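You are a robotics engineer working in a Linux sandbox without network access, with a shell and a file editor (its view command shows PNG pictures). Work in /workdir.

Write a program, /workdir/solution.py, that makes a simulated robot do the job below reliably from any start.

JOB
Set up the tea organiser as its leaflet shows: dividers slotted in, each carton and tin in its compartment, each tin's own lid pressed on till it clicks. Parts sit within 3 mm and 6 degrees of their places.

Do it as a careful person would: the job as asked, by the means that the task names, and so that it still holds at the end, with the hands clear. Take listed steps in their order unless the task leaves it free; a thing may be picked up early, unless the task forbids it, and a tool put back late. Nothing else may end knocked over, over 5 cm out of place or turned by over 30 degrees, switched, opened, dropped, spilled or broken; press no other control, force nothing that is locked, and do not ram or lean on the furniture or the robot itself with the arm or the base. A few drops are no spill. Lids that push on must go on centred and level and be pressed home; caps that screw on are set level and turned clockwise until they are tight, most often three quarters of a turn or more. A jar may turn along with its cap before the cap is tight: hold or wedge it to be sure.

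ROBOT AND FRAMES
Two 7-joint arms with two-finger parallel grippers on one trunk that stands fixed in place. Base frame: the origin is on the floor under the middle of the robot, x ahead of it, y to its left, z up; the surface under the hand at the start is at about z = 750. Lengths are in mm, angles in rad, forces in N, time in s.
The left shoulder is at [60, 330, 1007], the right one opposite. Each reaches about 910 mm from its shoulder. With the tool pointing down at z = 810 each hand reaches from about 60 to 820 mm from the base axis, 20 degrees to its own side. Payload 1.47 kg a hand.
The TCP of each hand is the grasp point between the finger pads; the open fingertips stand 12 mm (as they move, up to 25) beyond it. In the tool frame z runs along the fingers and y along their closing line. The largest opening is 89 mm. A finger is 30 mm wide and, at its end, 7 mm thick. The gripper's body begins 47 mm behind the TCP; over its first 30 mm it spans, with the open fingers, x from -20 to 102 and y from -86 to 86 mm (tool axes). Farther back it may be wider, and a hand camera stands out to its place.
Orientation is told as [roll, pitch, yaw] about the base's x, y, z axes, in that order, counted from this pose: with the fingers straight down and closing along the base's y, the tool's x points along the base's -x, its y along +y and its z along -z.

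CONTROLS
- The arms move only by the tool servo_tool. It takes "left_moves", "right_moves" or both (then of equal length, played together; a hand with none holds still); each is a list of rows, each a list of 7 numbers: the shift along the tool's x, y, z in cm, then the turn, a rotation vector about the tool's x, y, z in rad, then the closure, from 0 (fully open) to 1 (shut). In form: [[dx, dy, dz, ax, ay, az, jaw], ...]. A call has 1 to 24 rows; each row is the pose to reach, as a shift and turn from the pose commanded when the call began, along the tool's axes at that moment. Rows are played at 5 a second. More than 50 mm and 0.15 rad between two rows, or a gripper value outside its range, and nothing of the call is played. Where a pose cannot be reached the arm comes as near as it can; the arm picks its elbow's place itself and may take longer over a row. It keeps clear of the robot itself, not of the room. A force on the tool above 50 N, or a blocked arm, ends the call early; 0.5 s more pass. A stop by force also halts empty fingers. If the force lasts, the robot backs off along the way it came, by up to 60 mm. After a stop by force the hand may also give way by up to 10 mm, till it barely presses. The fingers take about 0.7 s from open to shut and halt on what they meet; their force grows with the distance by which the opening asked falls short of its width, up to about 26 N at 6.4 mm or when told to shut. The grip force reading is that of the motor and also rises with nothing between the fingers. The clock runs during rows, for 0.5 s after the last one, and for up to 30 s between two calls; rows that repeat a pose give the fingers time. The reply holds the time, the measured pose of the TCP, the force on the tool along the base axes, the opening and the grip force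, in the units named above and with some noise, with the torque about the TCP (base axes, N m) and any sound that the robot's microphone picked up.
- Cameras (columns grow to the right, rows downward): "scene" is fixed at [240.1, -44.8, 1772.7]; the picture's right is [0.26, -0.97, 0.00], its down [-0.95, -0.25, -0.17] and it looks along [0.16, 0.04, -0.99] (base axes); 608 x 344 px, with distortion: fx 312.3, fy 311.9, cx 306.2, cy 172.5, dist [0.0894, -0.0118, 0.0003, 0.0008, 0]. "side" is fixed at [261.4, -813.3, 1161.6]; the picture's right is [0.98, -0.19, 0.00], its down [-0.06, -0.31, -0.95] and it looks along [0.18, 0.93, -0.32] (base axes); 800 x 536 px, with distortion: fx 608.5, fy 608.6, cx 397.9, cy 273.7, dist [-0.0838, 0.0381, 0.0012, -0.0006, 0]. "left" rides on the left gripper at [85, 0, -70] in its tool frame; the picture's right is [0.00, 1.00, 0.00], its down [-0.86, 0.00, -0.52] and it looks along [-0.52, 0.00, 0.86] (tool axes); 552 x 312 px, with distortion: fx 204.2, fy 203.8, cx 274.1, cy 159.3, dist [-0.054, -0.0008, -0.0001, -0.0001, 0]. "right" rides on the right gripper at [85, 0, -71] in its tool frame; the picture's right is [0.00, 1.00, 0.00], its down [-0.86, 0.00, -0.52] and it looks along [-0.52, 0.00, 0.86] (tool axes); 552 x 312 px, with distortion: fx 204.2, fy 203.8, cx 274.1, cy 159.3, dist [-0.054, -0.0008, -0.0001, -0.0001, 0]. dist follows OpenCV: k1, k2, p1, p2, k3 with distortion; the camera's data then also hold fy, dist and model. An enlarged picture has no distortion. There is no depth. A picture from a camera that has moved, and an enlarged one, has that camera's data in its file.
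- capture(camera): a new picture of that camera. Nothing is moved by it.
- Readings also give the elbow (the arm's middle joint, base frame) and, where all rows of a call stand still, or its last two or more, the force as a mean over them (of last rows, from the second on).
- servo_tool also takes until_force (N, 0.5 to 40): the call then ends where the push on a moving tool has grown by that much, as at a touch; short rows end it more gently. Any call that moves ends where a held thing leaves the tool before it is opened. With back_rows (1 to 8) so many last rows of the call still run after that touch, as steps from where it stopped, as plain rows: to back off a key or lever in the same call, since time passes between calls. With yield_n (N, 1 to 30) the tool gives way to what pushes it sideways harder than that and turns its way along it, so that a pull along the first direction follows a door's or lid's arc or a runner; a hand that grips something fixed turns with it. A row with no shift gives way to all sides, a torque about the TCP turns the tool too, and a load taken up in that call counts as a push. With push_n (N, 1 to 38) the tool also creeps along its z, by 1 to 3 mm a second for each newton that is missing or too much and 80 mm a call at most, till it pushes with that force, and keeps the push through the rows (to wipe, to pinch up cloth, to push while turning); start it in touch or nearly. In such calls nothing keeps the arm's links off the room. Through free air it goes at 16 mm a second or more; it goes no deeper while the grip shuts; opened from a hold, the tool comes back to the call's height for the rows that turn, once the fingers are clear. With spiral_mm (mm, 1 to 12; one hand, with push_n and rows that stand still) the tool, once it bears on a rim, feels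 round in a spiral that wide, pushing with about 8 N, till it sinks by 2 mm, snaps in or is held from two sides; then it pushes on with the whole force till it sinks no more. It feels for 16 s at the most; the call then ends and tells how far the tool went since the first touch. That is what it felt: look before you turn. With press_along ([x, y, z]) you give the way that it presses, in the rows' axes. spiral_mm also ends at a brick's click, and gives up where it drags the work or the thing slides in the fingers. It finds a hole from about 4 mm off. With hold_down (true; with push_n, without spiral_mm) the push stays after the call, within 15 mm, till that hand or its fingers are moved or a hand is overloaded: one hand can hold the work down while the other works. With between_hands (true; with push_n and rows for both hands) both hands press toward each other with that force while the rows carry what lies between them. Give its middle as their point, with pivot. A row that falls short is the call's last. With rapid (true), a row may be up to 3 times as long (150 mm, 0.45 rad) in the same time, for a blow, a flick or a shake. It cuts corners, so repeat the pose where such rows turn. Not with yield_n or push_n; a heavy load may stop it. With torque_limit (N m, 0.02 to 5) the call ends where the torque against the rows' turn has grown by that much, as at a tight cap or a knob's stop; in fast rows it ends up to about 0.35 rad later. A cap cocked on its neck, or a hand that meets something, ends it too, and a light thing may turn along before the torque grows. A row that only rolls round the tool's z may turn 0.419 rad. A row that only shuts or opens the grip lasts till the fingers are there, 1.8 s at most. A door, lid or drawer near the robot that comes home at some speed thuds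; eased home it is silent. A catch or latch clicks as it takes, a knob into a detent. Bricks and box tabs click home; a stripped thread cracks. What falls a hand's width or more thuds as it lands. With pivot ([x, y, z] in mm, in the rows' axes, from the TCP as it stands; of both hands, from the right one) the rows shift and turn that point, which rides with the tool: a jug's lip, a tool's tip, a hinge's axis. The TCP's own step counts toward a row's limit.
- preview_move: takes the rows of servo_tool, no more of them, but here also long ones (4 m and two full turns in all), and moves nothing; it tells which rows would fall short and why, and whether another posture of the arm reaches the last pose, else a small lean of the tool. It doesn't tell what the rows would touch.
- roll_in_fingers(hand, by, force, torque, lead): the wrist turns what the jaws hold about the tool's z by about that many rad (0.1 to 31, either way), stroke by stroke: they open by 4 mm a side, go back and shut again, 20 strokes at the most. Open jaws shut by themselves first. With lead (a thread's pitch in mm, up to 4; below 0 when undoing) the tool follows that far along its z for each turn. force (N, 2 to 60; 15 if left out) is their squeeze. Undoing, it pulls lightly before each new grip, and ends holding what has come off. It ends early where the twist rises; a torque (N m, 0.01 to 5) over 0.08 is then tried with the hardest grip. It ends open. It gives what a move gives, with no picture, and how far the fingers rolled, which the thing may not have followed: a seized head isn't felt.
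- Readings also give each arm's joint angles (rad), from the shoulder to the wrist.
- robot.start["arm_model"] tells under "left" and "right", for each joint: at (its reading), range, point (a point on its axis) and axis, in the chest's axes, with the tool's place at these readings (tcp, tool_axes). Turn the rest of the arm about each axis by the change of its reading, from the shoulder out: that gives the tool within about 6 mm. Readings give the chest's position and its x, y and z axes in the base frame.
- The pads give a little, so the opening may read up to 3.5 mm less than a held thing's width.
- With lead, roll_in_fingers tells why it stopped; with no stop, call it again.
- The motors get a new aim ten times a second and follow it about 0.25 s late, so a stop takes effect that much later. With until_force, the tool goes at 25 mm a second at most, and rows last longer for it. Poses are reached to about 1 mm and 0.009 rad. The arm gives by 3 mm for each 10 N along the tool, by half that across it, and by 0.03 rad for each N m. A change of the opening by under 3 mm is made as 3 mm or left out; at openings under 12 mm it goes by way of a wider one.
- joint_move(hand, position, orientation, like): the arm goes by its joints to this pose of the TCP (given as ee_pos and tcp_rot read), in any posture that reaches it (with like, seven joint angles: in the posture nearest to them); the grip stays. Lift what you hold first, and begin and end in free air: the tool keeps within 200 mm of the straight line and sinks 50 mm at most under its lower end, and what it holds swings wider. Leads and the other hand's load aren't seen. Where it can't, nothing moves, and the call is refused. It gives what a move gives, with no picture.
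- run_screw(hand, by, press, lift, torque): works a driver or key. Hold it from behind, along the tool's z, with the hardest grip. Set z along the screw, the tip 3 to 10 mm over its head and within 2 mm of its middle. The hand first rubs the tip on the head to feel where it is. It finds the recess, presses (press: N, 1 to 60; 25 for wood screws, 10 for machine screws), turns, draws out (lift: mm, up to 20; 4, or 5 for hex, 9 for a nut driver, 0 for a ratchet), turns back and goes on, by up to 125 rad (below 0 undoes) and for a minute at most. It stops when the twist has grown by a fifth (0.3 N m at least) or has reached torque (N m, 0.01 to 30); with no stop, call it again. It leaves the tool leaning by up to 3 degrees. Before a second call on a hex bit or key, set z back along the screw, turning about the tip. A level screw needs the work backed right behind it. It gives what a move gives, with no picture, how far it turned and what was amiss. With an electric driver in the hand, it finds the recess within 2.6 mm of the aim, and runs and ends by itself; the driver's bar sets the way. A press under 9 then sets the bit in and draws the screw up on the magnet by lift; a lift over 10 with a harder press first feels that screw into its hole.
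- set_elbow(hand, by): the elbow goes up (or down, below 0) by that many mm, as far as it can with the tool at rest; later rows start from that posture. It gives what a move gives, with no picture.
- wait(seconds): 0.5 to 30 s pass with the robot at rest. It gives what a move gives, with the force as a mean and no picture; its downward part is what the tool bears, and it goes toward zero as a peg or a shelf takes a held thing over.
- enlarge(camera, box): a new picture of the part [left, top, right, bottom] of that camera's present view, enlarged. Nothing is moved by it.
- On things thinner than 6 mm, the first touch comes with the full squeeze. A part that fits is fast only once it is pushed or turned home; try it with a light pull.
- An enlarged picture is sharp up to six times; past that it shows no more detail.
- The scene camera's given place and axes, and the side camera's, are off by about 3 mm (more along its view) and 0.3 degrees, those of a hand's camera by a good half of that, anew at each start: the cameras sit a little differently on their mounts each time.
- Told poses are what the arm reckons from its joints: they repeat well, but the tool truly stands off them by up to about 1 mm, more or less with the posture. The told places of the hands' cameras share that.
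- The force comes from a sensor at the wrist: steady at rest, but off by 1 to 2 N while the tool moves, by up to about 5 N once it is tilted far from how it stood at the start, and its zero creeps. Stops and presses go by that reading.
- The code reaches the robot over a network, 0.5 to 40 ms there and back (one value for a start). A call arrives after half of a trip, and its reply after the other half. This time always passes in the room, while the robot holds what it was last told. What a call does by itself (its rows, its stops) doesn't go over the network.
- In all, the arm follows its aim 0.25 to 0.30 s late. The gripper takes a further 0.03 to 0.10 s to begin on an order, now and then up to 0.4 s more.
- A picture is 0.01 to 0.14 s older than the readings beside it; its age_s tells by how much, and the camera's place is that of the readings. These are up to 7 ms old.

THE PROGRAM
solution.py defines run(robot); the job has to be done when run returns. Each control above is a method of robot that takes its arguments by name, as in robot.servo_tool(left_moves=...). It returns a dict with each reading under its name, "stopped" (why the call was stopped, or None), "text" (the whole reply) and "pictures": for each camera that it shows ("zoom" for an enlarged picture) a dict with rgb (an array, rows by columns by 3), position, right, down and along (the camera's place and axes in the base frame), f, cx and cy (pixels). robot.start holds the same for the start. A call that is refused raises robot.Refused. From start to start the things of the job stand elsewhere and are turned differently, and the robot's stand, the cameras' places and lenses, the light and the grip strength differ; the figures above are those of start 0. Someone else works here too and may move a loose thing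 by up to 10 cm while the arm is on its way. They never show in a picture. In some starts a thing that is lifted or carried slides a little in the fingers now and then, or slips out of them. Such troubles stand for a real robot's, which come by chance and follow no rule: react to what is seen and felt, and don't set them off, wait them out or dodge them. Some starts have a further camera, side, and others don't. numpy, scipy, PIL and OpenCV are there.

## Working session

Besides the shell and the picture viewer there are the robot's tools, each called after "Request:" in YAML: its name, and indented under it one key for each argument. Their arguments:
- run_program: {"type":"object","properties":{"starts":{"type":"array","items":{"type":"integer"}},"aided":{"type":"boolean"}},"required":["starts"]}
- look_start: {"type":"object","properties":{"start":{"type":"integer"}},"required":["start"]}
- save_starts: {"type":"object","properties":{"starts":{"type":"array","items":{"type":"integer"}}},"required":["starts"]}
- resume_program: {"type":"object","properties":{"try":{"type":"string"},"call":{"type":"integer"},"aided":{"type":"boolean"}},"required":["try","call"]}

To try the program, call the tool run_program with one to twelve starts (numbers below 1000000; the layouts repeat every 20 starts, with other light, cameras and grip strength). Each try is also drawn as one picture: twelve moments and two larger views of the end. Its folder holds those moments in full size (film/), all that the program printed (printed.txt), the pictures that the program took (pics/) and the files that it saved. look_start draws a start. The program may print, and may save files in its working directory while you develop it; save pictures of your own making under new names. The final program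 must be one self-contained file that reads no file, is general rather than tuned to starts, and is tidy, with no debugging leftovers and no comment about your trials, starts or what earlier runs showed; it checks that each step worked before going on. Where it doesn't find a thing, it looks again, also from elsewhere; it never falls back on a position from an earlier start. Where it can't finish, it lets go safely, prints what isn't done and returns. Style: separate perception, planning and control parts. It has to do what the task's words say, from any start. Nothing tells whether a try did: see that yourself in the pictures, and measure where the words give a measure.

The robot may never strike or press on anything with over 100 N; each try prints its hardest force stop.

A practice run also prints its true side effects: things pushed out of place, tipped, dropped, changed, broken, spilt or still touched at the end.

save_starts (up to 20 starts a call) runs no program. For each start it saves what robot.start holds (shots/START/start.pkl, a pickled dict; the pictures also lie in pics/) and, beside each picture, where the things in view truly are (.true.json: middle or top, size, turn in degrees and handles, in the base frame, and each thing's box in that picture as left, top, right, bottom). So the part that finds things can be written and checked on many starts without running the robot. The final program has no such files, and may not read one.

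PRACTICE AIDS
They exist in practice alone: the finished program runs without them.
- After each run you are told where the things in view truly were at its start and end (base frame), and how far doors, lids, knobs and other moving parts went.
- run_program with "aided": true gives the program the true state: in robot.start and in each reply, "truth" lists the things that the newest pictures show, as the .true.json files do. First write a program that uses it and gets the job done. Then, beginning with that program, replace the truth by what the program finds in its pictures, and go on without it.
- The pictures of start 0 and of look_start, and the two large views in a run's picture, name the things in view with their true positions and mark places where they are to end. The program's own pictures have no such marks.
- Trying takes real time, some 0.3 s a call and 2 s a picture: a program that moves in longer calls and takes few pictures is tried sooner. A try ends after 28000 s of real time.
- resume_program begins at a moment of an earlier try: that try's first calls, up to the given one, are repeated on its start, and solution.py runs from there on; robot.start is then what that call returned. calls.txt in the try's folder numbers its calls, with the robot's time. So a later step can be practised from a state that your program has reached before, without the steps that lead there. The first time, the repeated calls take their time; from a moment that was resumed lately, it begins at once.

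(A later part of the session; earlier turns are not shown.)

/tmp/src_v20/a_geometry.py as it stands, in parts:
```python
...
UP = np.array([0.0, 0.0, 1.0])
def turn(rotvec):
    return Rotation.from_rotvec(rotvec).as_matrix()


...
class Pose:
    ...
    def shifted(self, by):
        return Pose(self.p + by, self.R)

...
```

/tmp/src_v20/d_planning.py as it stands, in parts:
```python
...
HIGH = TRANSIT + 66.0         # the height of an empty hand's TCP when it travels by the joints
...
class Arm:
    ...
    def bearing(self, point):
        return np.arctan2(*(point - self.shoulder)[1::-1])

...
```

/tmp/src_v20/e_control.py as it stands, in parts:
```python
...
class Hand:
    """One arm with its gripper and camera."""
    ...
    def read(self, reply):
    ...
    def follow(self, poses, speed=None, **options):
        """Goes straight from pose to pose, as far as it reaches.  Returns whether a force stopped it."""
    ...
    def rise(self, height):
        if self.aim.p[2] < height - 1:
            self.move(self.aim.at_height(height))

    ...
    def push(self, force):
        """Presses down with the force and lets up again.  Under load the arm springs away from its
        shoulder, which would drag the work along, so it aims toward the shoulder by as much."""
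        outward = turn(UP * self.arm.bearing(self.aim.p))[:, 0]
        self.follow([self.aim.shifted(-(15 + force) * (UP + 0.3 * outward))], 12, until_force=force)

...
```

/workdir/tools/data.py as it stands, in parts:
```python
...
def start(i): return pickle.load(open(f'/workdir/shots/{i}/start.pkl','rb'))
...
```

```bash
cd /workdir && cat tools/x_debug.py; cat tools/x_press.py; cat tools/x_press2.py; cat tools/x_restore.py; cat tools/x_snap.py
```

```text
import pickle, traceback, sys, time as _time
np.set_printoptions(precision=2,suppress=True,linewidth=200)
LOG=[];TRACE=[];CTX={'n':0}
def tr(*a): TRACE.append('%d t%.0f '%(CTX['n'],CTX.get('clock',0))+' '.join(str(x) for x in a))
def ps(p): return None if p is None else '(%.1f %.1f %.1f|%.1f t%.1f)'%(*p.p,np.degrees(p.yaw),np.degrees(np.arccos(np.clip(p.R[2,2],-1,1))))
def fmt(x):
    if isinstance(x,Pose): return ps(x)
    if isinstance(x,Part): return x.name+str(ps(x.pose))
    if isinstance(x,Fit): return 'fit%s s%.2f n%d'%(ps(x.pose),x.support,x.count)
    if isinstance(x,Plan): return 'plan %s w%.0f gap %.1f grip%s dir%s'%('RL'[x.arm.side>0],x.width,x.gap,ps(x.grip),x.grip.R[:,2])
    if isinstance(x,Hand): return x.name
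    if isinstance(x,(float,np.floating)): return '%.2f'%x
    if isinstance(x,tuple): return ' '.join(fmt(y) for y in x)
    if isinstance(x,(bool,np.bool_,str,int,type(None),np.ndarray)): return str(x)
    return ''
def spy(owner,name):
    f=owner[name] if isinstance(owner,dict) else getattr(owner,name)
    def g(*a,**k):
        try: r=f(*a,**k)
        except Setback as e: tr(name,*[fmt(x) for x in a if isinstance(x,(Part,Hand))],'SETBACK',e);raise
        tr(name,*[fmt(x) for x in a if isinstance(x,(Part,Hand))],'->',fmt(r));return r
    if isinstance(owner,dict): owner[name]=g
    else: setattr(owner,name,staticmethod(g) if isinstance(vars(owner)[name],staticmethod) else g)
class Proxy:
    def __init__(s,r): s.r=r;s.start=r.start;s.Refused=r.Refused
    def __getattr__(s,n):
        def g(**k):
            fake=n=='servo_tool' and CTX.get('drop') and CTX['drop'](k)
            try: r=getattr(s.r,n)(**k)
            except s.Refused as e: tr('SETBACK refused',n,k.get('position'),str(e)[:200]);raise
            if fake: r['stopped']='(harness) the held thing left the tool'
            CTX['n']+=1;CTX['clock']=r.get('clock',0);CTX['truth']=r.get('truth',CTX.get('truth'))
            if n=='wait': tr('   wait',*[r[h+k] for h in('left','right') for k in('_contact_force','_moment')])
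            if n in('servo_tool','joint_move'):
                h=k.get('hand') or ('left' if 'left_moves' in k else 'right');t=r['text'];i=t.lower().find('heard')
                tr('  ',n[0],h[0],len(k.get(h+'_moves',[])),{a:b for a,b in k.items() if a[-5:]!='moves' and n[0]=='s'} or '',r[h+'_ee_pos'],r[h+'_tcp_rot'],'w',r[h+'_grip_width'],'F',r[h+'_contact_force'],r[h+'_moment'],'q',np.round(r[h+'_joint angles'],1)[[0,1,2,6]],'OUT' if 'out of reach' in t else '',(r['stopped'] or '')[:110],t[i:i+90].split('\n')[0] if i>=0 else '')
                CTX.setdefault('texts',{})[CTX['n']]=t
            return r
        return g
_View=View.__init__
def _vi(s,*a,**k):
    _View(s,*a,**k);s.call=CTX['n'];s.hand=None;s.tag='';LOG.append(s)
    if len(LOG)>12: LOG[-12]._cache={}
    if len(LOG)>45: LOG[-45].rgb=LOG[-45].rgb.astype(np.uint8);LOG[-45]._cache={}
View.__init__=_vi
_look=Hand.look
def _lk(s,*a,**k):
    v=_look(s,*a,**k);v.hand=s.name;v.tool=s.pose;v.tag=sys._getframe(1).f_code.co_name;v.truth=CTX.get('truth');v.load=s.load and (s.load.p,s.load.R);return v
Hand.look=_lk
def dump():
    out=[]
    for v in LOG:
        d=dict(v.__dict__);d.update(rgb=v.rgb.astype(np.uint8),told=(v.told.p,v.told.R),camera=(v.camera.p,v.camera.R),_cache={},blockers=[(b.normals,b.offsets) for b in v.blockers])
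        if 'tool' in d:d['tool']=(v.tool.p,v.tool.R)
        out.append(d)
    pickle.dump((out,CTX.get('truth0')),open('log.pkl','wb'));pickle.dump(CTX.get('texts'),open('texts.pkl','wb'));pickle.dump(CTX.get('cases'),open('cases.pkl','wb'))
    open('trace.txt','w').write('\n'.join(TRACE)+'\n')
for n in ('sight','find','find_front'): spy(Scene,n)
spy(Hand,'lift_free')
for n in [k for k in vars(Job) if k[0]!='_' and k not in('hand_for','hand_of','other','hand_near','loaded_hand','overview','seat_pose','sighted_seat_pose','next_move','measure_load','finish','work')]: spy(Job,n)
for n in ('locate_held','calibrate','read_label','plan_move','plan_rescue','plan_set_down','plan_handover'): spy(globals(),n)
_steer=Hand.steer
def _st(hand,misfit,*a):
    def m():
        e=misfit();tr('   misfit',e*[1,1,1,1e3,1e3,1e3]);return e
    return _steer(hand,m,*a)
Hand.steer=_st
_nm=Job.next_move
def nm(s,part):
    try: return _nm(s,part)
    except Setback as e: tr('MOVE FAILED',part.name,e);raise
Job.next_move=nm
_rf=Scene.refind
def rf(s,part,views,area,**k):
    pk=lambda p:p and (p.p,p.R)
    case=dict(calls=[v.call for v in views],part=part.name,area=area,poses={q.name:pk(q.pose) for q in s.parts},holders={q.name:q.holder and q.holder.name for q in s.parts},table=(s.table.normals,s.table.offsets),clutter=s.clutter,truth=CTX.get('truth'))
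    t0=_time.process_time();r=_rf(s,part,views,area,**k);c=part.pose@part.shape.middle;t=truth_of(part,c)
    tr('REFIND',fmt(part),r,'in',part.holder and part.holder.name,'%.0fs'%(_time.process_time()-t0),*(['err',(c-t['centre']).round(1),'true',t['centre'],t.get('yaw'),t.get('tilt')] if t else []))
    case['found']=pk(part.pose) if r else None;CTX.setdefault('cases',[]).append(case);return r
Scene.refind=rf
def truth_of(part,near):
    words=part.name.split();ts=[t for t in CTX.get('truth') or [] if (part.kind=='divider' and ' '.join(words[-2:]) in t['name']) or (part.kind!='divider' and words[0] in t['name'] and t['name'].endswith(words[-1]))]
    return min(ts,key=lambda t:np.linalg.norm(t['centre']-near)) if ts else None
_ml=Job.measure_load
def ml(hand):
    part=hand.part;before=hand.load;r=_ml(hand);c=hand.pose@hand.load@part.shape.middle;t=truth_of(part,c)
    tr('   LOAD',part.name,'change',(before.twist_to(hand.load)*[1,1,1,57,57,57]).round(1),*(['err',(c-t['centre']).round(1),'tilt',t['tilt'],round(np.degrees((hand.pose@hand.load).tilt),1)] if t else []));return r
Job.measure_load=staticmethod(ml)
def grade(T):
    o=[t for t in T if t['name']=='tea organiser'][0];O=Pose.level(*o['centre'][:2],0,np.radians(o['yaw'])).inverse();out=[];worst=[0,0]
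    want={'long divider':(0,0,774,0,180),'short divider':(32.5,0,774,90,180),'sugar carton':(-65,32.5,800,0,90),'stirrer carton':(0,32.5,812,0,90),'sweetener carton':(65,32.5,790,0,90)}
    for c,x in(('red',-65),('green',0),('blue',65)): want[c+' tea tin']=(x,-32.5,789,0,360);want[c+' tin lid']=(x,-32.5,819,0,1e-6)
    for t in T:
        if t['name'] in want:
            *p,yaw,per=want[t['name']];q=O@t['centre']
            if t['name'][:5]=='short': q[0]=abs(q[0])
            d=np.linalg.norm(q-p);a=max(abs(wrap(t['yaw']-o['yaw']-yaw,per)),t['tilt']);worst=np.maximum(worst,(d,a));out.append(t['name'])
            if d>2.2 or a>3.5 or abs(q-p)[2]>1.1: print('OFF',t['name'],(q-p).round(1),a)
    print('GRADE n',len(out),'worst %.1f mm %.0f deg'%tuple(worst))
_ck=Job.check
def ck(s,hand,part):
    _ck(s,hand,part);T=CTX.get('truth') or [];o=[t for t in T if t['name']=='tea organiser'];t=truth_of(part,part.pose.p)
    if o and t:
        O=Pose.level(*o[0]['centre'][:2],0,np.radians(o[0]['yaw'])).inverse();m=(s.scene.organiser.pose.inverse()@part.pose).p[:2]
        pl=(s.scene.organiser.pose.inverse()@part.home.pose@part.place).p[:2]
        tr('CHECK',part.name,part.kind,'seen',(m-pl).round(1),'true',((O@t['centre'])[:2]-pl).round(1),'doubt',part.doubted)
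Job.check=ck
_run=run
def run(robot):
    CTX['truth0']=robot.start.get('truth');t=_time.time()
    try:
        _run(Proxy(robot))
        if CTX['truth0']: grade(robot.capture(camera='scene')['truth'])
    except Exception: print(traceback.format_exc()[-400:])
    finally: dump();print(*[x[:130].replace('MOVE FAILED ','') for x in TRACE if 'FAILED' in x][:5],sep='\n');print('calls',CTX['n'],'setbacks',sum('FAILED' in x for x in TRACE),'real %.0f'%(_time.time()-t))
np.set_printoptions(precision=2,suppress=True,linewidth=200)
import sys
def run(robot):
    h=Hand.__new__(Hand);h.robot,h.name=robot,'right';h.read(robot.start);h.aim=h.pose;h.opening=0;h.load=None;h.heard=''
    def show(t): print(t,h.pose.p,h.reply['right_tcp_rot'],h.force,h.moment,h.reply['stopped'] and h.reply['stopped'][:30],'SNAP' if 'snap' in h.reply['text'] else '',h.reply['clock'])
    show('start')
    p0=h.pose
    def rel():
        h.follow([h.aim.shifted(UP*25)]*2);h.aim=h.pose;show('up');h.move(p0.shifted(UP*8));h.lower(p0.p[2]-8,8,3);show('touch')
    d=np.array([0.73,0.69,0])*-0.3-UP
    for rep in range(4):
        h.follow([h.aim.shifted(d*25)],12,until_force=26);show('slant')
        print([(t['name'],t['centre']) for t in h.reply.get('truth',[]) if 'green' in t['name']])
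        rel()
        r=robot.capture(camera='right');print([(t['name'],t['centre']) for t in r.get('truth',[]) if 'green' in t['name']])
    h.follow([h.aim.shifted(UP*40)]*2)
np.set_printoptions(precision=2,suppress=True,linewidth=200)
def run(robot):
    name='left' if robot.start['left_grip_width']<5 else 'right'
    robot.start.setdefault('pictures',{})
    if name not in robot.start['pictures']: robot.start['pictures'][name]=robot.capture(camera=name)['pictures'][name]
    h=Hand(robot,name);h.opening=0
    def show(t):
        T=robot.capture(camera=name)['truth']
        print(t,h.pose.p,h.wrench[:3],'SNAP' if h.clicked else '',[(t['centre'],t['foot_top_z']) for t in T if 'red tin lid' in t['name']]);h.clicked=False
    show('start')
    outward = turn(UP * h.arm.bearing(h.aim.p))[:, 0]
    for k in range(14):
        h.follow([h.aim.shifted(-1.5*(UP+0.3*outward))]*3);c=h.clicked;show(k)
        if h.wrench[2]>28 or c: break
    h.rise(HIGH);show('up')
# practice harness for resume_program: surveys anew, then takes the scene from a saved case
CASE=('/workdir/runs/052_start89/cases.pkl',4)
_survey=Job.survey
def _sv(s):
    _survey(s);c=pickle.load(open(CASE[0],'rb'))[CASE[1]];by={p.name:p for p in s.scene.parts}
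    for p in s.scene.of_kind('divider'):
        p.pose=Pose(*c['poses'][p.name]);p.holder=by.get(c['holders'][p.name])
        if p.holder is s.scene.organiser: p.pose=p.holder.pose@p.place
    by[c['part']].doubted=True;s.scene.clutter=c['clutter']
Job.survey=_sv
_run2=run
def run(robot):
    pics={n:robot.capture(camera=n)['pictures'][n] for n in('left','right','scene')}
    r=robot.wait(seconds=0.5);r['pictures']=pics;r['truth']=robot.capture(camera='scene').get('truth');robot.start=r
    _run2(robot)
import numpy as np
from scipy.spatial.transform import Rotation
H=None
def show(robot,r,tag):
    t=r['text'];i=t.find('heard')
    T=robot.capture(camera='scene').get('truth')
    l=[x for x in T if x['name']==COL+' tin lid'];n=[x for x in T if x['name']==COL+' tea tin']
    print(tag,'t',r['clock'],r[H+'_ee_pos'],r[H+'_contact_force'],t[i:i+20].split('\n')[0] if i>=0 else '',(r.get('stopped') or '')[:18],'lid',[(x['centre'],x['tilt'],x['foot_top_z']) for x in l],'tin',[(x['centre'],x['tilt']) for x in n])
def rows_to(s,shift,speed,lead=0):
    R=Rotation.from_euler('xyz',s[H+'_tcp_rot']).as_matrix()@np.diag([-1.,1,-1])
    n=int(np.linalg.norm(shift)/speed*5)+1
    return [[*map(float,R.T@shift*k/n/10),0,0,0,1] for k in range(1,n+1)]
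def outward(s):
    d=np.array(s[H+'_ee_pos'])-[60,330 if H=='left' else -330,0];d[2]=0;return d/np.linalg.norm(d)
def run(robot):
    global H
    s=robot.start;H='left' if s['left_grip_width']<5 else 'right'
    variant(robot,s)
UP=np.array([0,0,1.])
```

```bash
cd /workdir && cat > /tmp/probe1.py <<'E'
import numpy as np
np.set_printoptions(precision=2,suppress=True,linewidth=200)
def run(robot):
    s=robot.start
    print(s['text'][:1500])
    T=robot.capture(camera='scene').get('truth')
    for t in T:
        if 'red' in t['name'] or 'organiser' in t['name']: print({k:t[k] for k in t if k not in('box',)})
E
cp /tmp/probe1.py solution.py
```

```text
(no output)
```

Request:
resume_program:
  try: "086_start146"
  call: 444
  aided: true

```text
start 146: the program ran to its end; ended at 664 s after 1 calls; force stops 0; side effects: tea lid green is still touched; picture: runs/087_start146/film.png
truly, at the start (base frame, mm): tea organiser middle [518.0, -39.0, 771.0], turned -90.0 degrees; long divider middle [368.0, -3.0, 772.0], turned -76.0 degrees; short divider middle [301.0, -20.0, 772.0], turned -76.0 degrees; short divider middle [335.0, -12.0, 772.0], turned -76.0 degrees; red tea tin middle [406.0, -203.0, 783.0], turned -61.0 degrees; green tea tin middle [302.0, -221.0, 783.0], turned -90.0 degrees; blue tea tin middle [524.0, -234.0, 783.0], turned -178.0 degrees; sugar carton middle [451.0, 147.0, 794.0], turned -56.0 degrees; stirrer carton middle [650.0, -81.0, 806.0], turned 123.0 degrees; sweetener carton middle [362.0, 151.0, 784.0], turned 171.0 degrees; red tin lid middle [654.0, 41.0, 755.0], turned 97.0 degrees; green tin lid middle [607.0, -230.0, 755.0], turned 83.0 degrees; blue tin lid middle [559.0, 122.0, 755.0],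 turned -155.0 degrees; large paper cup middle [343.0, 290.0, 796.0], turned -43.0 degrees; medium paper cup middle [503.0, 265.0, 789.0], turned -70.0 degrees; small paper cup middle [610.0, 240.0, 780.0], turned 98.0 degrees
truly, at the end (base frame, mm): tea organiser middle [521.0, -38.0, 771.0], turned -91.0 degrees; long divider middle [521.0, -38.0, 774.0], turned -91.0 degrees; short divider middle [521.0, -70.0, 774.0], turned 179.0 degrees; short divider middle [521.0, -5.0, 774.0], turned -1.0 degrees; red tea tin middle [490.0, 27.0, 789.0], turned -90.0 degrees; green tea tin middle [490.0, -38.0, 789.0], turned -90.0 degrees; blue tea tin middle [488.0, -102.0, 789.0], turned -91.0 degrees; sugar carton middle [555.0, 26.0, 800.0], turned -91.0 degrees; stirrer carton middle [553.0, -39.0, 812.0], turned 89.0 degrees; sweetener carton middle [553.0, -104.0, 790.0], turned 179.0 degrees; red tin lid middle [654.0, 41.0, 755.0], turned 97.0 degrees; green tin lid middle [490.0, -38.0, 822.0], turned 105.0 degrees; blue tin lid middle [559.0, 122.0, 755.0], turned -155.0 degrees; divider stand middle [335.0, -12.0, 757.0], turned -76.0 degrees; small paper cup middle [338.0, 410.0, 780.0], turned -43.0 degrees; large paper cup middle [343.0, 545.0, 783.0], turned 47.0 degrees
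clock: 664.4
left_ee_pos: [339.8, 469.7, 1060.1]
left_tcp_rot: [-0.004, 0.0, 2.574]
left_contact_force: [0.3, 0.2, -0.1]
left_moment: [-0.05, 0.05, 0.0]
left_grip_width: 88.9
left_grip_force: 0.0
left_joint angles: [-0.155, -0.59, -0.227, 2.292, -0.127, 1.426, -0.894]
left_elbow: [-60.9, 322.9, 1279.1]
right_ee_pos: [490.1, -37.5, 840.2]
right_tcp_rot: [-0.002, 0.002, 3.124]
right_contact_force: [-0.2, 0.5, -0.8]
right_moment: [-0.08, -0.04, 0.0]
right_grip_width: 54.7
right_grip_force: 27.9
right_joint angles: [-0.225, 0.494, 0.899, 1.991, -0.497, 0.888, 0.958]
right_elbow: [233.0, -327.0, 1249.1]
right joints allow a turn about the tool's z of: [2.269, -4.363]
chest position: [0.1, -0.1, 1006.8]
chest axes: [[1.0, 0.0, 0.0], [0.0, 1.0, 0.0], [0.0, 0.0, 1.0]]
{'name': 'tea organiser', 'centre': [521.0, -38.0, 771.0], 'size': [206.0, 141.0, 42.0], 'yaw': -91.0, 'tilt': 0, 'foot_top_z': [750.0, 792.0]}
{'name': 'red tea tin', 'centre': [490.0, 27.0, 789.0], 'size': [52.0, 52.0, 66.0], 'yaw': -90.0, 'tilt': 0, 'foot_top_z': [756.0, 822.0]}
{'name': 'red tin lid', 'centre': [654.0, 41.0, 755.0], 'size': [55.0, 55.0, 10.0], 'yaw': 97.0, 'tilt': 0, 'foot_top_z': [750.0, 760.0]}
```

Request:
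resume_program:
  try: "086_start146"
  call: 472
  aided: true

```text
start 146: the program ran to its end; ended at 712 s after 1 calls; force stops 0; side effects: tea lid red is still touched; picture: runs/088_start146/film.png
truly, at the start (base frame, mm): tea organiser middle [518.0, -39.0, 771.0], turned -90.0 degrees; long divider middle [368.0, -3.0, 772.0], turned -76.0 degrees; short divider middle [301.0, -20.0, 772.0], turned -76.0 degrees; short divider middle [335.0, -12.0, 772.0], turned -76.0 degrees; red tea tin middle [406.0, -203.0, 783.0], turned -61.0 degrees; green tea tin middle [302.0, -221.0, 783.0], turned -90.0 degrees; blue tea tin middle [524.0, -234.0, 783.0], turned -178.0 degrees; sugar carton middle [451.0, 147.0, 794.0], turned -56.0 degrees; stirrer carton middle [650.0, -81.0, 806.0], turned 123.0 degrees; sweetener carton middle [362.0, 151.0, 784.0], turned 171.0 degrees; red tin lid middle [654.0, 41.0, 755.0], turned 97.0 degrees; green tin lid middle [607.0, -230.0, 755.0], turned 83.0 degrees; blue tin lid middle [559.0, 122.0, 755.0], turned -155.0 degrees; large paper cup middle [343.0, 290.0, 796.0], turned -43.0 degrees; medium paper cup middle [503.0, 265.0, 789.0], turned -70.0 degrees; small paper cup middle [610.0, 240.0, 780.0], turned 98.0 degrees
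truly, at the end (base frame, mm): tea organiser middle [521.0, -38.0, 771.0], turned -91.0 degrees; long divider middle [521.0, -38.0, 774.0], turned -91.0 degrees; short divider middle [521.0, -70.0, 774.0], turned 179.0 degrees; short divider middle [521.0, -5.0, 774.0], turned -1.0 degrees; red tea tin middle [490.0, 27.0, 789.0], turned -90.0 degrees; green tea tin middle [490.0, -38.0, 789.0], turned -90.0 degrees; blue tea tin middle [488.0, -102.0, 789.0], turned -91.0 degrees; sugar carton middle [555.0, 26.0, 800.0], turned -91.0 degrees; stirrer carton middle [553.0, -39.0, 812.0], turned 89.0 degrees; sweetener carton middle [553.0, -104.0, 790.0], turned 179.0 degrees; red tin lid middle [490.0, 27.0, 822.0], turned 89.0 degrees; green tin lid middle [490.0, -38.0, 819.0], turned 105.0 degrees; blue tin lid middle [559.0, 122.0, 755.0], turned -155.0 degrees; divider stand middle [335.0, -12.0, 757.0], turned -76.0 degrees; medium paper cup middle [503.0, 265.0, 789.0], turned -70.0 degrees; small paper cup middle [610.0, 240.0, 780.0], turned 98.0 degrees
clock: 712.4
left_ee_pos: [490.5, 27.0, 841.2]
left_tcp_rot: [-0.002, 0.0, 2.48]
left_contact_force: [0.0, 0.3, -0.3]
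left_moment: [-0.04, 0.01, 0.01]
left_grip_width: 54.7
left_grip_force: 27.8
left_joint angles: [0.501, 0.344, 0.12, 1.983, -0.058, 0.819, -0.009]
left_elbow: [187.1, 252.9, 1265.1]
right_ee_pos: [340.8, -469.1, 1059.9]
right_tcp_rot: [0.004, -0.003, 2.061]
right_contact_force: [-0.3, 0.7, -1.0]
right_moment: [-0.1, -0.05, 0.01]
right_grip_width: 88.9
right_grip_force: 0.0
right_joint angles: [-0.667, -0.571, 0.154, 2.286, 0.084, 1.426, 0.532]
right_elbow: [-25.0, -253.0, 1282.1]
left joints allow a turn about the tool's z of: [3.665, -3.665]
chest position: [0.1, -0.1, 1006.8]
chest axes: [[1.0, 0.0, 0.0], [0.0, 1.0, 0.0], [0.0, 0.0, 1.0]]
{'name': 'tea organiser', 'centre': [521.0, -38.0, 771.0], 'size': [206.0, 141.0, 42.0], 'yaw': -91.0, 'tilt': 0, 'foot_top_z': [750.0, 792.0]}
{'name': 'red tea tin', 'centre': [490.0, 27.0, 789.0], 'size': [52.0, 52.0, 66.0], 'yaw': -90.0, 'tilt': 0, 'foot_top_z': [756.0, 822.0]}
{'name': 'red tin lid', 'centre': [490.0, 27.0, 822.0], 'size': [55.0, 55.0, 10.0], 'yaw': 89.0, 'tilt': 0, 'foot_top_z': [816.0, 827.0]}
```

Request:
resume_program:
  try: "086_start146"
  call: 477
  aided: true

```text
start 146: the program ran to its end; ended at 719 s after 1 calls; force stops 0; side effects: none; picture: runs/089_start146/film.png
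truly, at the start (base frame, mm): tea organiser middle [518.0, -39.0, 771.0], turned -90.0 degrees; long divider middle [368.0, -3.0, 772.0], turned -76.0 degrees; short divider middle [301.0, -20.0, 772.0], turned -76.0 degrees; short divider middle [335.0, -12.0, 772.0], turned -76.0 degrees; red tea tin middle [406.0, -203.0, 783.0], turned -61.0 degrees; green tea tin middle [302.0, -221.0, 783.0], turned -90.0 degrees; blue tea tin middle [524.0, -234.0, 783.0], turned -178.0 degrees; sugar carton middle [451.0, 147.0, 794.0], turned -56.0 degrees; stirrer carton middle [650.0, -81.0, 806.0], turned 123.0 degrees; sweetener carton middle [362.0, 151.0, 784.0], turned 171.0 degrees; red tin lid middle [654.0, 41.0, 755.0], turned 97.0 degrees; green tin lid middle [607.0, -230.0, 755.0], turned 83.0 degrees; blue tin lid middle [559.0, 122.0, 755.0], turned -155.0 degrees; large paper cup middle [343.0, 290.0, 796.0], turned -43.0 degrees; medium paper cup middle [503.0, 265.0, 789.0], turned -70.0 degrees; small paper cup middle [610.0, 240.0, 780.0], turned 98.0 degrees
truly, at the end (base frame, mm): tea organiser middle [521.0, -38.0, 771.0], turned -91.0 degrees; long divider middle [521.0, -38.0, 774.0], turned -91.0 degrees; short divider middle [521.0, -70.0, 774.0], turned 179.0 degrees; short divider middle [521.0, -5.0, 774.0], turned -1.0 degrees; red tea tin middle [490.0, 27.0, 789.0], turned -90.0 degrees; green tea tin middle [490.0, -38.0, 789.0], turned -90.0 degrees; blue tea tin middle [488.0, -102.0, 789.0], turned -91.0 degrees; sugar carton middle [555.0, 26.0, 800.0], turned -91.0 degrees; stirrer carton middle [553.0, -39.0, 812.0], turned 89.0 degrees; sweetener carton middle [553.0, -104.0, 790.0], turned 179.0 degrees; red tin lid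 middle [490.0, 27.0, 821.0], turned 89.0 degrees; green tin lid middle [490.0, -38.0, 819.0], turned 105.0 degrees; blue tin lid middle [559.0, 122.0, 755.0], turned -155.0 degrees; divider stand middle [335.0, -12.0, 757.0], turned -76.0 degrees; medium paper cup middle [503.0, 265.0, 789.0], turned -70.0 degrees; small paper cup middle [610.0, 240.0, 780.0], turned 98.0 degrees
clock: 719.1
left_ee_pos: [490.0, 26.8, 852.3]
left_tcp_rot: [-0.002, 0.0, 2.478]
left_contact_force: [0.0, 0.1, -0.3]
left_moment: [-0.01, 0.01, 0.0]
left_grip_width: 0.0
left_grip_force: 22.7
left_joint angles: [0.499, 0.325, 0.124, 1.974, -0.054, 0.845, -0.01]
left_elbow: [182.1, 255.9, 1268.1]
right_ee_pos: [340.8, -469.1, 1059.9]
right_tcp_rot: [0.004, -0.003, 2.061]
right_contact_force: [-0.1, 0.5, -1.1]
right_moment: [-0.07, -0.02, 0.0]
right_grip_width: 88.9
right_grip_force: 0.0
right_joint angles: [-0.667, -0.571, 0.154, 2.286, 0.084, 1.426, 0.532]
right_elbow: [-25.0, -253.0, 1282.1]
left joints allow a turn about the tool's z of: [3.665, -3.665]
chest position: [0.1, -0.1, 1006.8]
chest axes: [[1.0, 0.0, 0.0], [0.0, 1.0, 0.0], [0.0, 0.0, 1.0]]
{'name': 'tea organiser', 'centre': [521.0, -38.0, 771.0], 'size': [206.0, 141.0, 42.0], 'yaw': -91.0, 'tilt': 0, 'foot_top_z': [750.0, 792.0]}
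{'name': 'red tea tin', 'centre': [490.0, 27.0, 789.0], 'size': [52.0, 52.0, 66.0], 'yaw': -90.0, 'tilt': 0, 'foot_top_z': [756.0, 822.0]}
{'name': 'red tin lid', 'centre': [490.0, 27.0, 821.0], 'size': [55.0, 55.0, 10.0], 'yaw': 89.0, 'tilt': 0, 'foot_top_z': [815.0, 826.0]}
```

Request:
resume_program:
  try: "086_start146"
  call: 478
  aided: true

```text
start 146: the program ran to its end; ended at 722 s after 1 calls; force stops 0; side effects: tea lid red is still touched; picture: runs/090_start146/film.png
truly, at the start (base frame, mm): tea organiser middle [518.0, -39.0, 771.0], turned -90.0 degrees; long divider middle [368.0, -3.0, 772.0], turned -76.0 degrees; short divider middle [301.0, -20.0, 772.0], turned -76.0 degrees; short divider middle [335.0, -12.0, 772.0], turned -76.0 degrees; red tea tin middle [406.0, -203.0, 783.0], turned -61.0 degrees; green tea tin middle [302.0, -221.0, 783.0], turned -90.0 degrees; blue tea tin middle [524.0, -234.0, 783.0], turned -178.0 degrees; sugar carton middle [451.0, 147.0, 794.0], turned -56.0 degrees; stirrer carton middle [650.0, -81.0, 806.0], turned 123.0 degrees; sweetener carton middle [362.0, 151.0, 784.0], turned 171.0 degrees; red tin lid middle [654.0, 41.0, 755.0], turned 97.0 degrees; green tin lid middle [607.0, -230.0, 755.0], turned 83.0 degrees; blue tin lid middle [559.0, 122.0, 755.0], turned -155.0 degrees; large paper cup middle [343.0, 290.0, 796.0], turned -43.0 degrees; medium paper cup middle [503.0, 265.0, 789.0], turned -70.0 degrees; small paper cup middle [610.0, 240.0, 780.0], turned 98.0 degrees
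truly, at the end (base frame, mm): tea organiser middle [521.0, -38.0, 771.0], turned -91.0 degrees; long divider middle [521.0, -38.0, 774.0], turned -91.0 degrees; short divider middle [521.0, -70.0, 774.0], turned 179.0 degrees; short divider middle [522.0, -5.0, 774.0], turned -1.0 degrees; red tea tin middle [491.0, 27.0, 789.0], turned -90.0 degrees; green tea tin middle [490.0, -38.0, 789.0], turned -90.0 degrees; blue tea tin middle [488.0, -102.0, 789.0], turned -91.0 degrees; sugar carton middle [555.0, 26.0, 800.0], turned -91.0 degrees; stirrer carton middle [553.0, -39.0, 812.0], turned 89.0 degrees; sweetener carton middle [553.0, -104.0, 790.0], turned 179.0 degrees; red tin lid middle [490.0, 27.0, 821.0], turned 89.0 degrees; green tin lid middle [490.0, -38.0, 819.0], turned 105.0 degrees; blue tin lid middle [559.0, 122.0, 755.0], turned -155.0 degrees; divider stand middle [335.0, -12.0, 757.0], turned -76.0 degrees; medium paper cup middle [503.0, 265.0, 789.0], turned -70.0 degrees; small paper cup middle [610.0, 240.0, 780.0], turned 98.0 degrees
clock: 722.0
left_ee_pos: [489.6, 27.7, 850.1]
left_tcp_rot: [0.0, 0.005, 2.48]
left_contact_force: [-1.2, 0.6, 2.6]
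left_moment: [0.02, 0.04, 0.0]
left_grip_width: 0.0
left_grip_force: 22.0
left_joint angles: [0.496, 0.323, 0.126, 1.986, -0.054, 0.831, -0.01]
left_elbow: [182.1, 256.9, 1268.1]
right_ee_pos: [340.7, -469.0, 1060.0]
right_tcp_rot: [0.004, -0.003, 2.061]
right_contact_force: [-0.3, 0.8, -1.0]
right_moment: [-0.13, -0.05, -0.01]
right_grip_width: 88.9
right_grip_force: 0.0
right_joint angles: [-0.667, -0.571, 0.154, 2.286, 0.084, 1.426, 0.532]
right_elbow: [-25.0, -253.0, 1282.1]
left joints allow a turn about the tool's z of: [3.665, -3.665]
chest position: [0.0, -0.1, 1006.8]
chest axes: [[1.0, 0.0, 0.0001], [0.0, 1.0, 0.0], [-0.0001, 0.0, 1.0]]
heard: snap
stopped in row 12 (left hand): the force on the tool changed by as much as was asked; the commanded pose now lies on the row's line, as far along as the tool got
{'name': 'tea organiser', 'centre': [521.0, -38.0, 771.0], 'size': [206.0, 141.0, 42.0], 'yaw': -91.0, 'tilt': 0, 'foot_top_z': [750.0, 792.0]}
{'name': 'red tea tin', 'centre': [491.0, 27.0, 789.0], 'size': [52.0, 52.0, 66.0], 'yaw': -90.0, 'tilt': 0, 'foot_top_z': [756.0, 822.0]}
{'name': 'red tin lid', 'centre': [490.0, 27.0, 821.0], 'size': [55.0, 55.0, 10.0], 'yaw': 89.0, 'tilt': 0, 'foot_top_z': [815.0, 826.0]}
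```

```bash
cd /workdir && cat > tools/x_press3.py <<'E'
np.set_printoptions(precision=2,suppress=True,linewidth=200)
def run(robot):
    name='left' if robot.start['left_grip_width']<5 else 'right'
    robot.start.setdefault('pictures',{})
    if name not in robot.start['pictures']: robot.start['pictures'][name]=robot.capture(camera=name)['pictures'][name]
    h=Hand(robot,name);h.opening=0
    def show(t):
        T=robot.capture(camera='scene')['truth']
        print(t,h.pose.p,h.wrench[:3],'SNAP' if h.clicked else '',[(t['centre'],t['foot_top_z'],t['tilt']) for t in T if 'red t' in t['name']]);h.clicked=False
    show('start')
    h.read(robot.wait(seconds=2));show('wait')
    for f in (30,30,40):
        h.push(f);show(f'push{f}')
        h.read(robot.wait(seconds=1));show('wait')
    h.rise(HIGH);show('up')
E
cat tools/build.py; python3 tools/build.py tools/x_press3.py
```

```text
import sys,re,glob
# build.py [extra files...]: concatenates src/[a-f]_*.py (+ extras) into solution.py
out=[]
for f in sorted(glob.glob('/workdir/src/[a-f]_*.py'))+sys.argv[1:]:
    s=re.sub(r'^from [a-f]_\w+ import \*\n','',open(f).read(),flags=re.M)
    out.append(s.strip('\n'))
open('/workdir/solution.py','w').write('\n\n\n'.join(out)+'\n')
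```

Request:
resume_program:
  try: "086_start146"
  call: 478
  aided: true

```text
start 146: the program ran to its end; ended at 740 s after 18 calls; force stops 0; side effects: none; picture: runs/091_start146/film.png
truly, at the start (base frame, mm): tea organiser middle [518.0, -39.0, 771.0], turned -90.0 degrees; long divider middle [368.0, -3.0, 772.0], turned -76.0 degrees; short divider middle [301.0, -20.0, 772.0], turned -76.0 degrees; short divider middle [335.0, -12.0, 772.0], turned -76.0 degrees; red tea tin middle [406.0, -203.0, 783.0], turned -61.0 degrees; green tea tin middle [302.0, -221.0, 783.0], turned -90.0 degrees; blue tea tin middle [524.0, -234.0, 783.0], turned -178.0 degrees; sugar carton middle [451.0, 147.0, 794.0], turned -56.0 degrees; stirrer carton middle [650.0, -81.0, 806.0], turned 123.0 degrees; sweetener carton middle [362.0, 151.0, 784.0], turned 171.0 degrees; red tin lid middle [654.0, 41.0, 755.0], turned 97.0 degrees; green tin lid middle [607.0, -230.0, 755.0], turned 83.0 degrees; blue tin lid middle [559.0, 122.0, 755.0], turned -155.0 degrees; large paper cup middle [343.0, 290.0, 796.0], turned -43.0 degrees; medium paper cup middle [503.0, 265.0, 789.0], turned -70.0 degrees; small paper cup middle [610.0, 240.0, 780.0], turned 98.0 degrees
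truly, at the end (base frame, mm): tea organiser middle [521.0, -38.0, 771.0], turned -91.0 degrees; long divider middle [521.0, -38.0, 774.0], turned -91.0 degrees; short divider middle [521.0, -70.0, 774.0], turned 179.0 degrees; short divider middle [522.0, -6.0, 774.0], turned -1.0 degrees; red tea tin middle [490.0, 27.0, 789.0], turned -90.0 degrees; green tea tin middle [490.0, -39.0, 789.0], turned -90.0 degrees; blue tea tin middle [488.0, -103.0, 789.0], turned -91.0 degrees; sugar carton middle [555.0, 26.0, 800.0], turned -91.0 degrees; stirrer carton middle [553.0, -39.0, 812.0], turned 89.0 degrees; sweetener carton middle [553.0, -104.0, 790.0], turned 179.0 degrees; red tin lid middle [489.0, 27.0, 821.0], turned 89.0 degrees; green tin lid middle [490.0, -39.0, 819.0], turned 105.0 degrees; blue tin lid middle [559.0, 122.0, 755.0], turned -155.0 degrees; divider stand middle [335.0, -12.0, 757.0], turned -76.0 degrees; small paper cup middle [610.0, 240.0, 780.0], turned 98.0 degrees; medium paper cup middle [503.0, 265.0, 789.0], turned -70.0 degrees
start [489.6  27.7 850.1] [-1.2  0.6  2.6] SNAP [([491.0, 27.0, 789.0], [756.0, 822.0], 0), ([490.0, 27.0, 821.0], [815.0, 826.0], 0)]
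wait [489.7  26.7 849.7] [0.1 1.1 2.6]  [([491.0, 26.0, 789.0], [756.0, 822.0], 0), ([490.0, 26.0, 821.0], [815.0, 826.0], 0)]
push30 [489.3  27.2 850.1] [-1.4  0.6  3.5]  [([490.0, 26.0, 789.0], [756.0, 822.0], 0), ([490.0, 26.0, 820.0], [815.0, 826.0], 0)]
wait [489.3  27.2 850.1] [-0.5 -0.3  2.9]  [([490.0, 26.0, 789.0], [756.0, 822.0], 0), ([490.0, 27.0, 821.0], [815.0, 826.0], 0)]
push30 [489.2  28.3 849.9] [-1.   1.   3.4]  [([490.0, 27.0, 789.0], [756.0, 822.0], 0), ([490.0, 27.0, 821.0], [815.0, 826.0], 0)]
wait [489.   28.4 849.9] [0.6 0.4 3.4]  [([490.0, 27.0, 789.0], [756.0, 822.0], 0), ([490.0, 27.0, 821.0], [815.0, 826.0], 0)]
push40 [488.9  28.3 849.8] [-1.5  1.3  5.5]  [([490.0, 27.0, 789.0], [756.0, 822.0], 0), ([490.0, 27.0, 820.0], [815.0, 826.0], 0)]
wait [488.8  28.2 849.9] [0.6 0.1 3.7]  [([490.0, 27.0, 789.0], [756.0, 822.0], 0), ([490.0, 27.0, 821.0], [815.0, 826.0], 0)]
up [488.6  27.4 948.3] [-0.2  0.1  0. ]  [([490.0, 27.0, 789.0], [756.0, 822.0], 0), ([489.0, 27.0, 821.0], [815.0, 826.0], 0)]
```

```bash
cd /workdir && python3 tools/build.py tools/x_press2.py && sed -i "s/T=robot.capture(camera=name)\['truth'\]/T=robot.capture(camera='scene')['truth']/; s/if h.wrench\[2\]>28 or c: break/if h.wrench[2]>34: break/" solution.py && tail -16 solution.py
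```

```text
np.set_printoptions(precision=2,suppress=True,linewidth=200)
def run(robot):
    name='left' if robot.start['left_grip_width']<5 else 'right'
    robot.start.setdefault('pictures',{})
    if name not in robot.start['pictures']: robot.start['pictures'][name]=robot.capture(camera=name)['pictures'][name]
    h=Hand(robot,name);h.opening=0
    def show(t):
        T=robot.capture(camera='scene')['truth']
        print(t,h.pose.p,h.wrench[:3],'SNAP' if h.clicked else '',[(t['centre'],t['foot_top_z']) for t in T if 'red tin lid' in t['name']]);h.clicked=False
    show('start')
    outward = turn(UP * h.arm.bearing(h.aim.p))[:, 0]
    for k in range(14):
        h.follow([h.aim.shifted(-1.5*(UP+0.3*outward))]*3);c=h.clicked;show(k)
        if h.wrench[2]>34: break
    h.rise(HIGH);show('up')
```

Request:
resume_program:
  try: "086_start146"
  call: 477
  aided: true

```text
start 146: the program ran to its end; ended at 737 s after 32 calls; force stops 0; side effects: none; picture: runs/092_start146/film.png
truly, at the start (base frame, mm): tea organiser middle [518.0, -39.0, 771.0], turned -90.0 degrees; long divider middle [368.0, -3.0, 772.0], turned -76.0 degrees; short divider middle [301.0, -20.0, 772.0], turned -76.0 degrees; short divider middle [335.0, -12.0, 772.0], turned -76.0 degrees; red tea tin middle [406.0, -203.0, 783.0], turned -61.0 degrees; green tea tin middle [302.0, -221.0, 783.0], turned -90.0 degrees; blue tea tin middle [524.0, -234.0, 783.0], turned -178.0 degrees; sugar carton middle [451.0, 147.0, 794.0], turned -56.0 degrees; stirrer carton middle [650.0, -81.0, 806.0], turned 123.0 degrees; sweetener carton middle [362.0, 151.0, 784.0], turned 171.0 degrees; red tin lid middle [654.0, 41.0, 755.0], turned 97.0 degrees; green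 tin lid middle [607.0, -230.0, 755.0], turned 83.0 degrees; blue tin lid middle [559.0, 122.0, 755.0], turned -155.0 degrees; large paper cup middle [343.0, 290.0, 796.0], turned -43.0 degrees; medium paper cup middle [503.0, 265.0, 789.0], turned -70.0 degrees; small paper cup middle [610.0, 240.0, 780.0], turned 98.0 degrees
truly, at the end (base frame, mm): tea organiser middle [521.0, -38.0, 771.0], turned -91.0 degrees; long divider middle [521.0, -38.0, 774.0], turned -91.0 degrees; short divider middle [521.0, -70.0, 774.0], turned 179.0 degrees; short divider middle [522.0, -6.0, 774.0], turned -1.0 degrees; red tea tin middle [486.0, 31.0, 789.0], turned -90.0 degrees; green tea tin middle [490.0, -39.0, 789.0], turned -90.0 degrees; blue tea tin middle [488.0, -103.0, 789.0], turned -91.0 degrees; sugar carton middle [555.0, 26.0, 800.0], turned -91.0 degrees; stirrer carton middle [553.0, -39.0, 812.0], turned 89.0 degrees; sweetener carton middle [553.0, -104.0, 790.0], turned 179.0 degrees; red tin lid middle [486.0, 31.0, 821.0], turned 90.0 degrees; green tin lid middle [490.0, -39.0, 819.0], turned 105.0 degrees; blue tin lid middle [559.0, 122.0, 755.0], turned -155.0 degrees; divider stand middle [335.0, -12.0, 757.0], turned -76.0 degrees; medium paper cup middle [503.0, 265.0, 789.0], turned -70.0 degrees; small paper cup middle [610.0, 240.0, 780.0], turned 98.0 degrees
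start [490.   26.8 852.3] [ 0.   0.1 -0.3]  [([490.0, 27.0, 821.0], [815.0, 826.0])]
0 [489.8  26.8 850.6] [0.  0.1 0.1]  [([490.0, 27.0, 821.0], [815.0, 826.0])]
1 [489.3  27.8 849.8] [0.2 0.4 1.9] SNAP [([490.0, 27.0, 821.0], [815.0, 826.0])]
2 [489.4  27.7 849.7] [-0.5  0.8  4. ]  [([490.0, 27.0, 820.0], [815.0, 826.0])]
3 [489.3  27.7 849.7] [0.2 0.8 5.1]  [([490.0, 27.0, 820.0], [815.0, 826.0])]
4 [489.4  27.4 849.6] [-0.7  1.6  8.3]  [([490.0, 27.0, 820.0], [815.0, 826.0])]
5 [489.7  27.4 849.5] [-1.5  1.   9.9]  [([490.0, 27.0, 820.0], [815.0, 826.0])]
6 [489.7  27.3 849.5] [-1.5  1.1 12.6]  [([490.0, 27.0, 820.0], [815.0, 826.0])]
7 [489.6  27.3 849.4] [-0.5  1.1 13.7]  [([490.0, 27.0, 820.0], [815.0, 826.0])]
8 [489.5  27.1 849.4] [-1.5  1.8 16.8]  [([490.0, 26.0, 820.0], [815.0, 826.0])]
9 [489.8  27.  849.3] [-2.2  1.3 18.4]  [([491.0, 26.0, 820.0], [815.0, 826.0])]
10 [489.9  26.9 849.3] [-2.   1.6 21.1]  [([491.0, 26.0, 820.0], [815.0, 826.0])]
11 [489.9  26.8 849.3] [-1.3  1.3 22.2]  [([491.0, 26.0, 820.0], [815.0, 826.0])]
12 [490.2  26.7 849.5] [-1.7  1.8 23.8]  [([491.0, 26.0, 820.0], [815.0, 826.0])]
13 [490.2  26.8 849.5] [-1.5  1.  26.3]  [([491.0, 26.0, 820.0], [815.0, 826.0])]
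up [485.9  30.8 949.5] [-0.1  0.2  0. ]  [([486.0, 31.0, 821.0], [815.0, 826.0])]
```

```bash
cd /workdir && sed -i "s/'red tin lid' in t\['name'\]/'green tin lid' in t['name']/" solution.py
```

```text
(no output)
```

Request:
resume_program:
  try: "086_start146"
  call: 449
  aided: true

```text
start 146: the program ran to its end; ended at 689 s after 32 calls; force stops 0; side effects: none; picture: runs/093_start146/film.png
truly, at the start (base frame, mm): tea organiser middle [518.0, -39.0, 771.0], turned -90.0 degrees; long divider middle [368.0, -3.0, 772.0], turned -76.0 degrees; short divider middle [301.0, -20.0, 772.0], turned -76.0 degrees; short divider middle [335.0, -12.0, 772.0], turned -76.0 degrees; red tea tin middle [406.0, -203.0, 783.0], turned -61.0 degrees; green tea tin middle [302.0, -221.0, 783.0], turned -90.0 degrees; blue tea tin middle [524.0, -234.0, 783.0], turned -178.0 degrees; sugar carton middle [451.0, 147.0, 794.0], turned -56.0 degrees; stirrer carton middle [650.0, -81.0, 806.0], turned 123.0 degrees; sweetener carton middle [362.0, 151.0, 784.0], turned 171.0 degrees; red tin lid middle [654.0, 41.0, 755.0], turned 97.0 degrees; green tin lid middle [607.0, -230.0, 755.0], turned 83.0 degrees; blue tin lid middle [559.0, 122.0, 755.0], turned -155.0 degrees; large paper cup middle [343.0, 290.0, 796.0], turned -43.0 degrees; medium paper cup middle [503.0, 265.0, 789.0], turned -70.0 degrees; small paper cup middle [610.0, 240.0, 780.0], turned 98.0 degrees
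truly, at the end (base frame, mm): tea organiser middle [521.0, -38.0, 771.0], turned -91.0 degrees; long divider middle [521.0, -38.0, 774.0], turned -91.0 degrees; short divider middle [521.0, -70.0, 774.0], turned 179.0 degrees; short divider middle [522.0, -5.0, 774.0], turned -1.0 degrees; red tea tin middle [490.0, 27.0, 789.0], turned -90.0 degrees; green tea tin middle [485.0, -41.0, 789.0], turned -90.0 degrees; blue tea tin middle [488.0, -102.0, 789.0], turned -91.0 degrees; sugar carton middle [555.0, 26.0, 800.0], turned -91.0 degrees; stirrer carton middle [553.0, -39.0, 812.0], turned 89.0 degrees; sweetener carton middle [553.0, -104.0, 790.0], turned 179.0 degrees; red tin lid middle [654.0, 41.0, 755.0], turned 97.0 degrees; green tin lid middle [485.0, -41.0, 819.0], turned 105.0 degrees; blue tin lid middle [559.0, 122.0, 755.0], turned -155.0 degrees; divider stand middle [335.0, -12.0, 757.0], turned -76.0 degrees; small paper cup middle [338.0, 410.0, 780.0], turned -43.0 degrees; large paper cup middle [343.0, 545.0, 783.0], turned 47.0 degrees
start [489.6 -37.3 851.6] [-0.1  0.6 -0.6]  [([490.0, -38.0, 821.0], [815.0, 826.0])]
0 [489.5 -37.7 850.9] [-0.1  0.7 -0.6]  [([490.0, -38.0, 821.0], [815.0, 826.0])]
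1 [489.2 -38.2 849.8] [0.2 0.3 1.6]  [([490.0, -38.0, 820.0], [815.0, 826.0])]
2 [489.3 -38.1 849.7] [-0.7  0.   3.6]  [([490.0, -38.0, 820.0], [815.0, 826.0])]
3 [489.  -38.1 849.6] [0.6 0.5 4.9]  [([490.0, -38.0, 820.0], [815.0, 826.0])]
4 [488.9 -37.9 849.5] [-0.3 -0.2  8.4]  [([490.0, -38.0, 820.0], [815.0, 826.0])]
5 [488.9 -38.  849.4] [-0.1  0.5 10.1]  [([490.0, -38.0, 820.0], [815.0, 826.0])]
6 [488.9 -37.9 849.3] [-0.4  0.3 12. ]  [([490.0, -37.0, 820.0], [815.0, 826.0])]
7 [488.7 -38.1 849.3] [ 0.1  0.4 14.9]  [([490.0, -37.0, 820.0], [815.0, 826.0])]
8 [488.7 -38.  849.2] [-0.1  0.1 16.7]  [([490.0, -37.0, 820.0], [815.0, 826.0])]
9 [488.8 -38.1 848.2] [-0.9 -0.8 18.9] SNAP [([490.0, -37.0, 819.0], [814.0, 825.0])]
10 [488.8 -38.1 848.2] [-0.8  0.1 20.3]  [([490.0, -37.0, 819.0], [814.0, 825.0])]
11 [488.7 -37.9 848.1] [-0.7 -0.9 23.6]  [([490.0, -37.0, 819.0], [814.0, 825.0])]
12 [488.7 -37.9 848.1] [-0.5 -0.2 25.1]  [([490.0, -37.0, 819.0], [814.0, 825.0])]
13 [488.9 -37.7 848. ] [-1.6 -1.  29. ]  [([490.0, -37.0, 819.0], [814.0, 824.0])]
up [484.  -41.2 949.7] [-0.3  0.8 -1. ]  [([485.0, -41.0, 819.0], [814.0, 825.0])]
```

```bash
cd /workdir && cat > tools/x_press3.py <<'E'
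np.set_printoptions(precision=2,suppress=True,linewidth=200)
def run(robot):
    name='left' if robot.start['left_grip_width']<5 else 'right'
    robot.start.setdefault('pictures',{})
    if name not in robot.start['pictures']: robot.start['pictures'][name]=robot.capture(camera=name)['pictures'][name]
    h=Hand(robot,name);h.opening=0
    def show(t):
        T=robot.capture(camera='scene')['truth']
        print(t,h.pose.p,h.wrench[:3],'SNAP' if h.clicked else '',[(t['centre'],t['foot_top_z'],t['tilt']) for t in T if 'red t' in t['name']]);h.clicked=False
    show('start')
    outward = turn(UP * h.arm.bearing(h.aim.p))[:, 0]
    a=h.aim;b=a.shifted(-18*(UP+0.3*outward))
    print(h.follow([b,b,b],500));show('pressed')
    h.follow([a,a],500);show('back')
    h.rise(HIGH);show('up')
E
python3 tools/build.py tools/x_press3.py
```

```text
(no output)
```

Request:
resume_program:
  try: "086_start146"
  call: 477
  aided: true

```text
start 146: the program ran to its end; ended at 723 s after 8 calls; force stops 0; side effects: none; picture: runs/094_start146/film.png
truly, at the start (base frame, mm): tea organiser middle [518.0, -39.0, 771.0], turned -90.0 degrees; long divider middle [368.0, -3.0, 772.0], turned -76.0 degrees; short divider middle [301.0, -20.0, 772.0], turned -76.0 degrees; short divider middle [335.0, -12.0, 772.0], turned -76.0 degrees; red tea tin middle [406.0, -203.0, 783.0], turned -61.0 degrees; green tea tin middle [302.0, -221.0, 783.0], turned -90.0 degrees; blue tea tin middle [524.0, -234.0, 783.0], turned -178.0 degrees; sugar carton middle [451.0, 147.0, 794.0], turned -56.0 degrees; stirrer carton middle [650.0, -81.0, 806.0], turned 123.0 degrees; sweetener carton middle [362.0, 151.0, 784.0], turned 171.0 degrees; red tin lid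 middle [654.0, 41.0, 755.0], turned 97.0 degrees; green tin lid middle [607.0, -230.0, 755.0], turned 83.0 degrees; blue tin lid middle [559.0, 122.0, 755.0], turned -155.0 degrees; large paper cup middle [343.0, 290.0, 796.0], turned -43.0 degrees; medium paper cup middle [503.0, 265.0, 789.0], turned -70.0 degrees; small paper cup middle [610.0, 240.0, 780.0], turned 98.0 degrees
truly, at the end (base frame, mm): tea organiser middle [521.0, -38.0, 771.0], turned -91.0 degrees; long divider middle [521.0, -38.0, 774.0], turned -91.0 degrees; short divider middle [521.0, -70.0, 774.0], turned 179.0 degrees; short divider middle [522.0, -5.0, 774.0], turned -1.0 degrees; red tea tin middle [490.0, 28.0, 789.0], turned -90.0 degrees; green tea tin middle [490.0, -38.0, 789.0], turned -90.0 degrees; blue tea tin middle [488.0, -102.0, 789.0], turned -91.0 degrees; sugar carton middle [555.0, 26.0, 800.0], turned -91.0 degrees; stirrer carton middle [553.0, -39.0, 812.0], turned 89.0 degrees; sweetener carton middle [553.0, -104.0, 790.0], turned 179.0 degrees; red tin lid middle [490.0, 28.0, 819.0], turned 89.0 degrees; green tin lid middle [490.0, -38.0, 819.0], turned 105.0 degrees; blue tin lid middle [559.0, 122.0, 755.0], turned -155.0 degrees; divider stand middle [335.0, -12.0, 757.0], turned -76.0 degrees; small paper cup middle [610.0, 240.0, 780.0], turned 98.0 degrees; medium paper cup middle [503.0, 265.0, 789.0], turned -70.0 degrees
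start [490.   26.8 852.3] [ 0.   0.1 -0.3]  [([490.0, 27.0, 789.0], [756.0, 822.0], 0), ([490.0, 27.0, 821.0], [815.0, 826.0], 0)]
False
pressed [489.3  27.2 848. ] [-1.7  1.  19.9] SNAP [([490.0, 27.0, 789.0], [756.0, 822.0], 0), ([490.0, 27.0, 819.0], [814.0, 825.0], 0)]
back [489.5  27.2 852.6] [-0.1  0.2 -0.2]  [([490.0, 28.0, 789.0], [756.0, 822.0], 0), ([490.0, 28.0, 819.0], [814.0, 825.0], 0)]
up [490.6  27.5 949.3] [-0.1  0.1 -0.2]  [([490.0, 28.0, 789.0], [756.0, 822.0], 0), ([490.0, 28.0, 819.0], [814.0, 825.0], 0)]
```

```bash
cd /workdir && python3 - <<'E'
s=open('tools/x_press3.py').read()
i=s.index("    a=h.aim;b=")
s=s[:i]+"""    a=h.aim
    print(h.follow([a.shifted(-45*(UP+0.3*outward))],25,until_force=30));show('pressed')
    h.rise(HIGH);show('up')
"""
open('tools/x_press4.py','w').write(s)
E
python3 tools/build.py tools/x_press4.py
```

```text
(no output)
```

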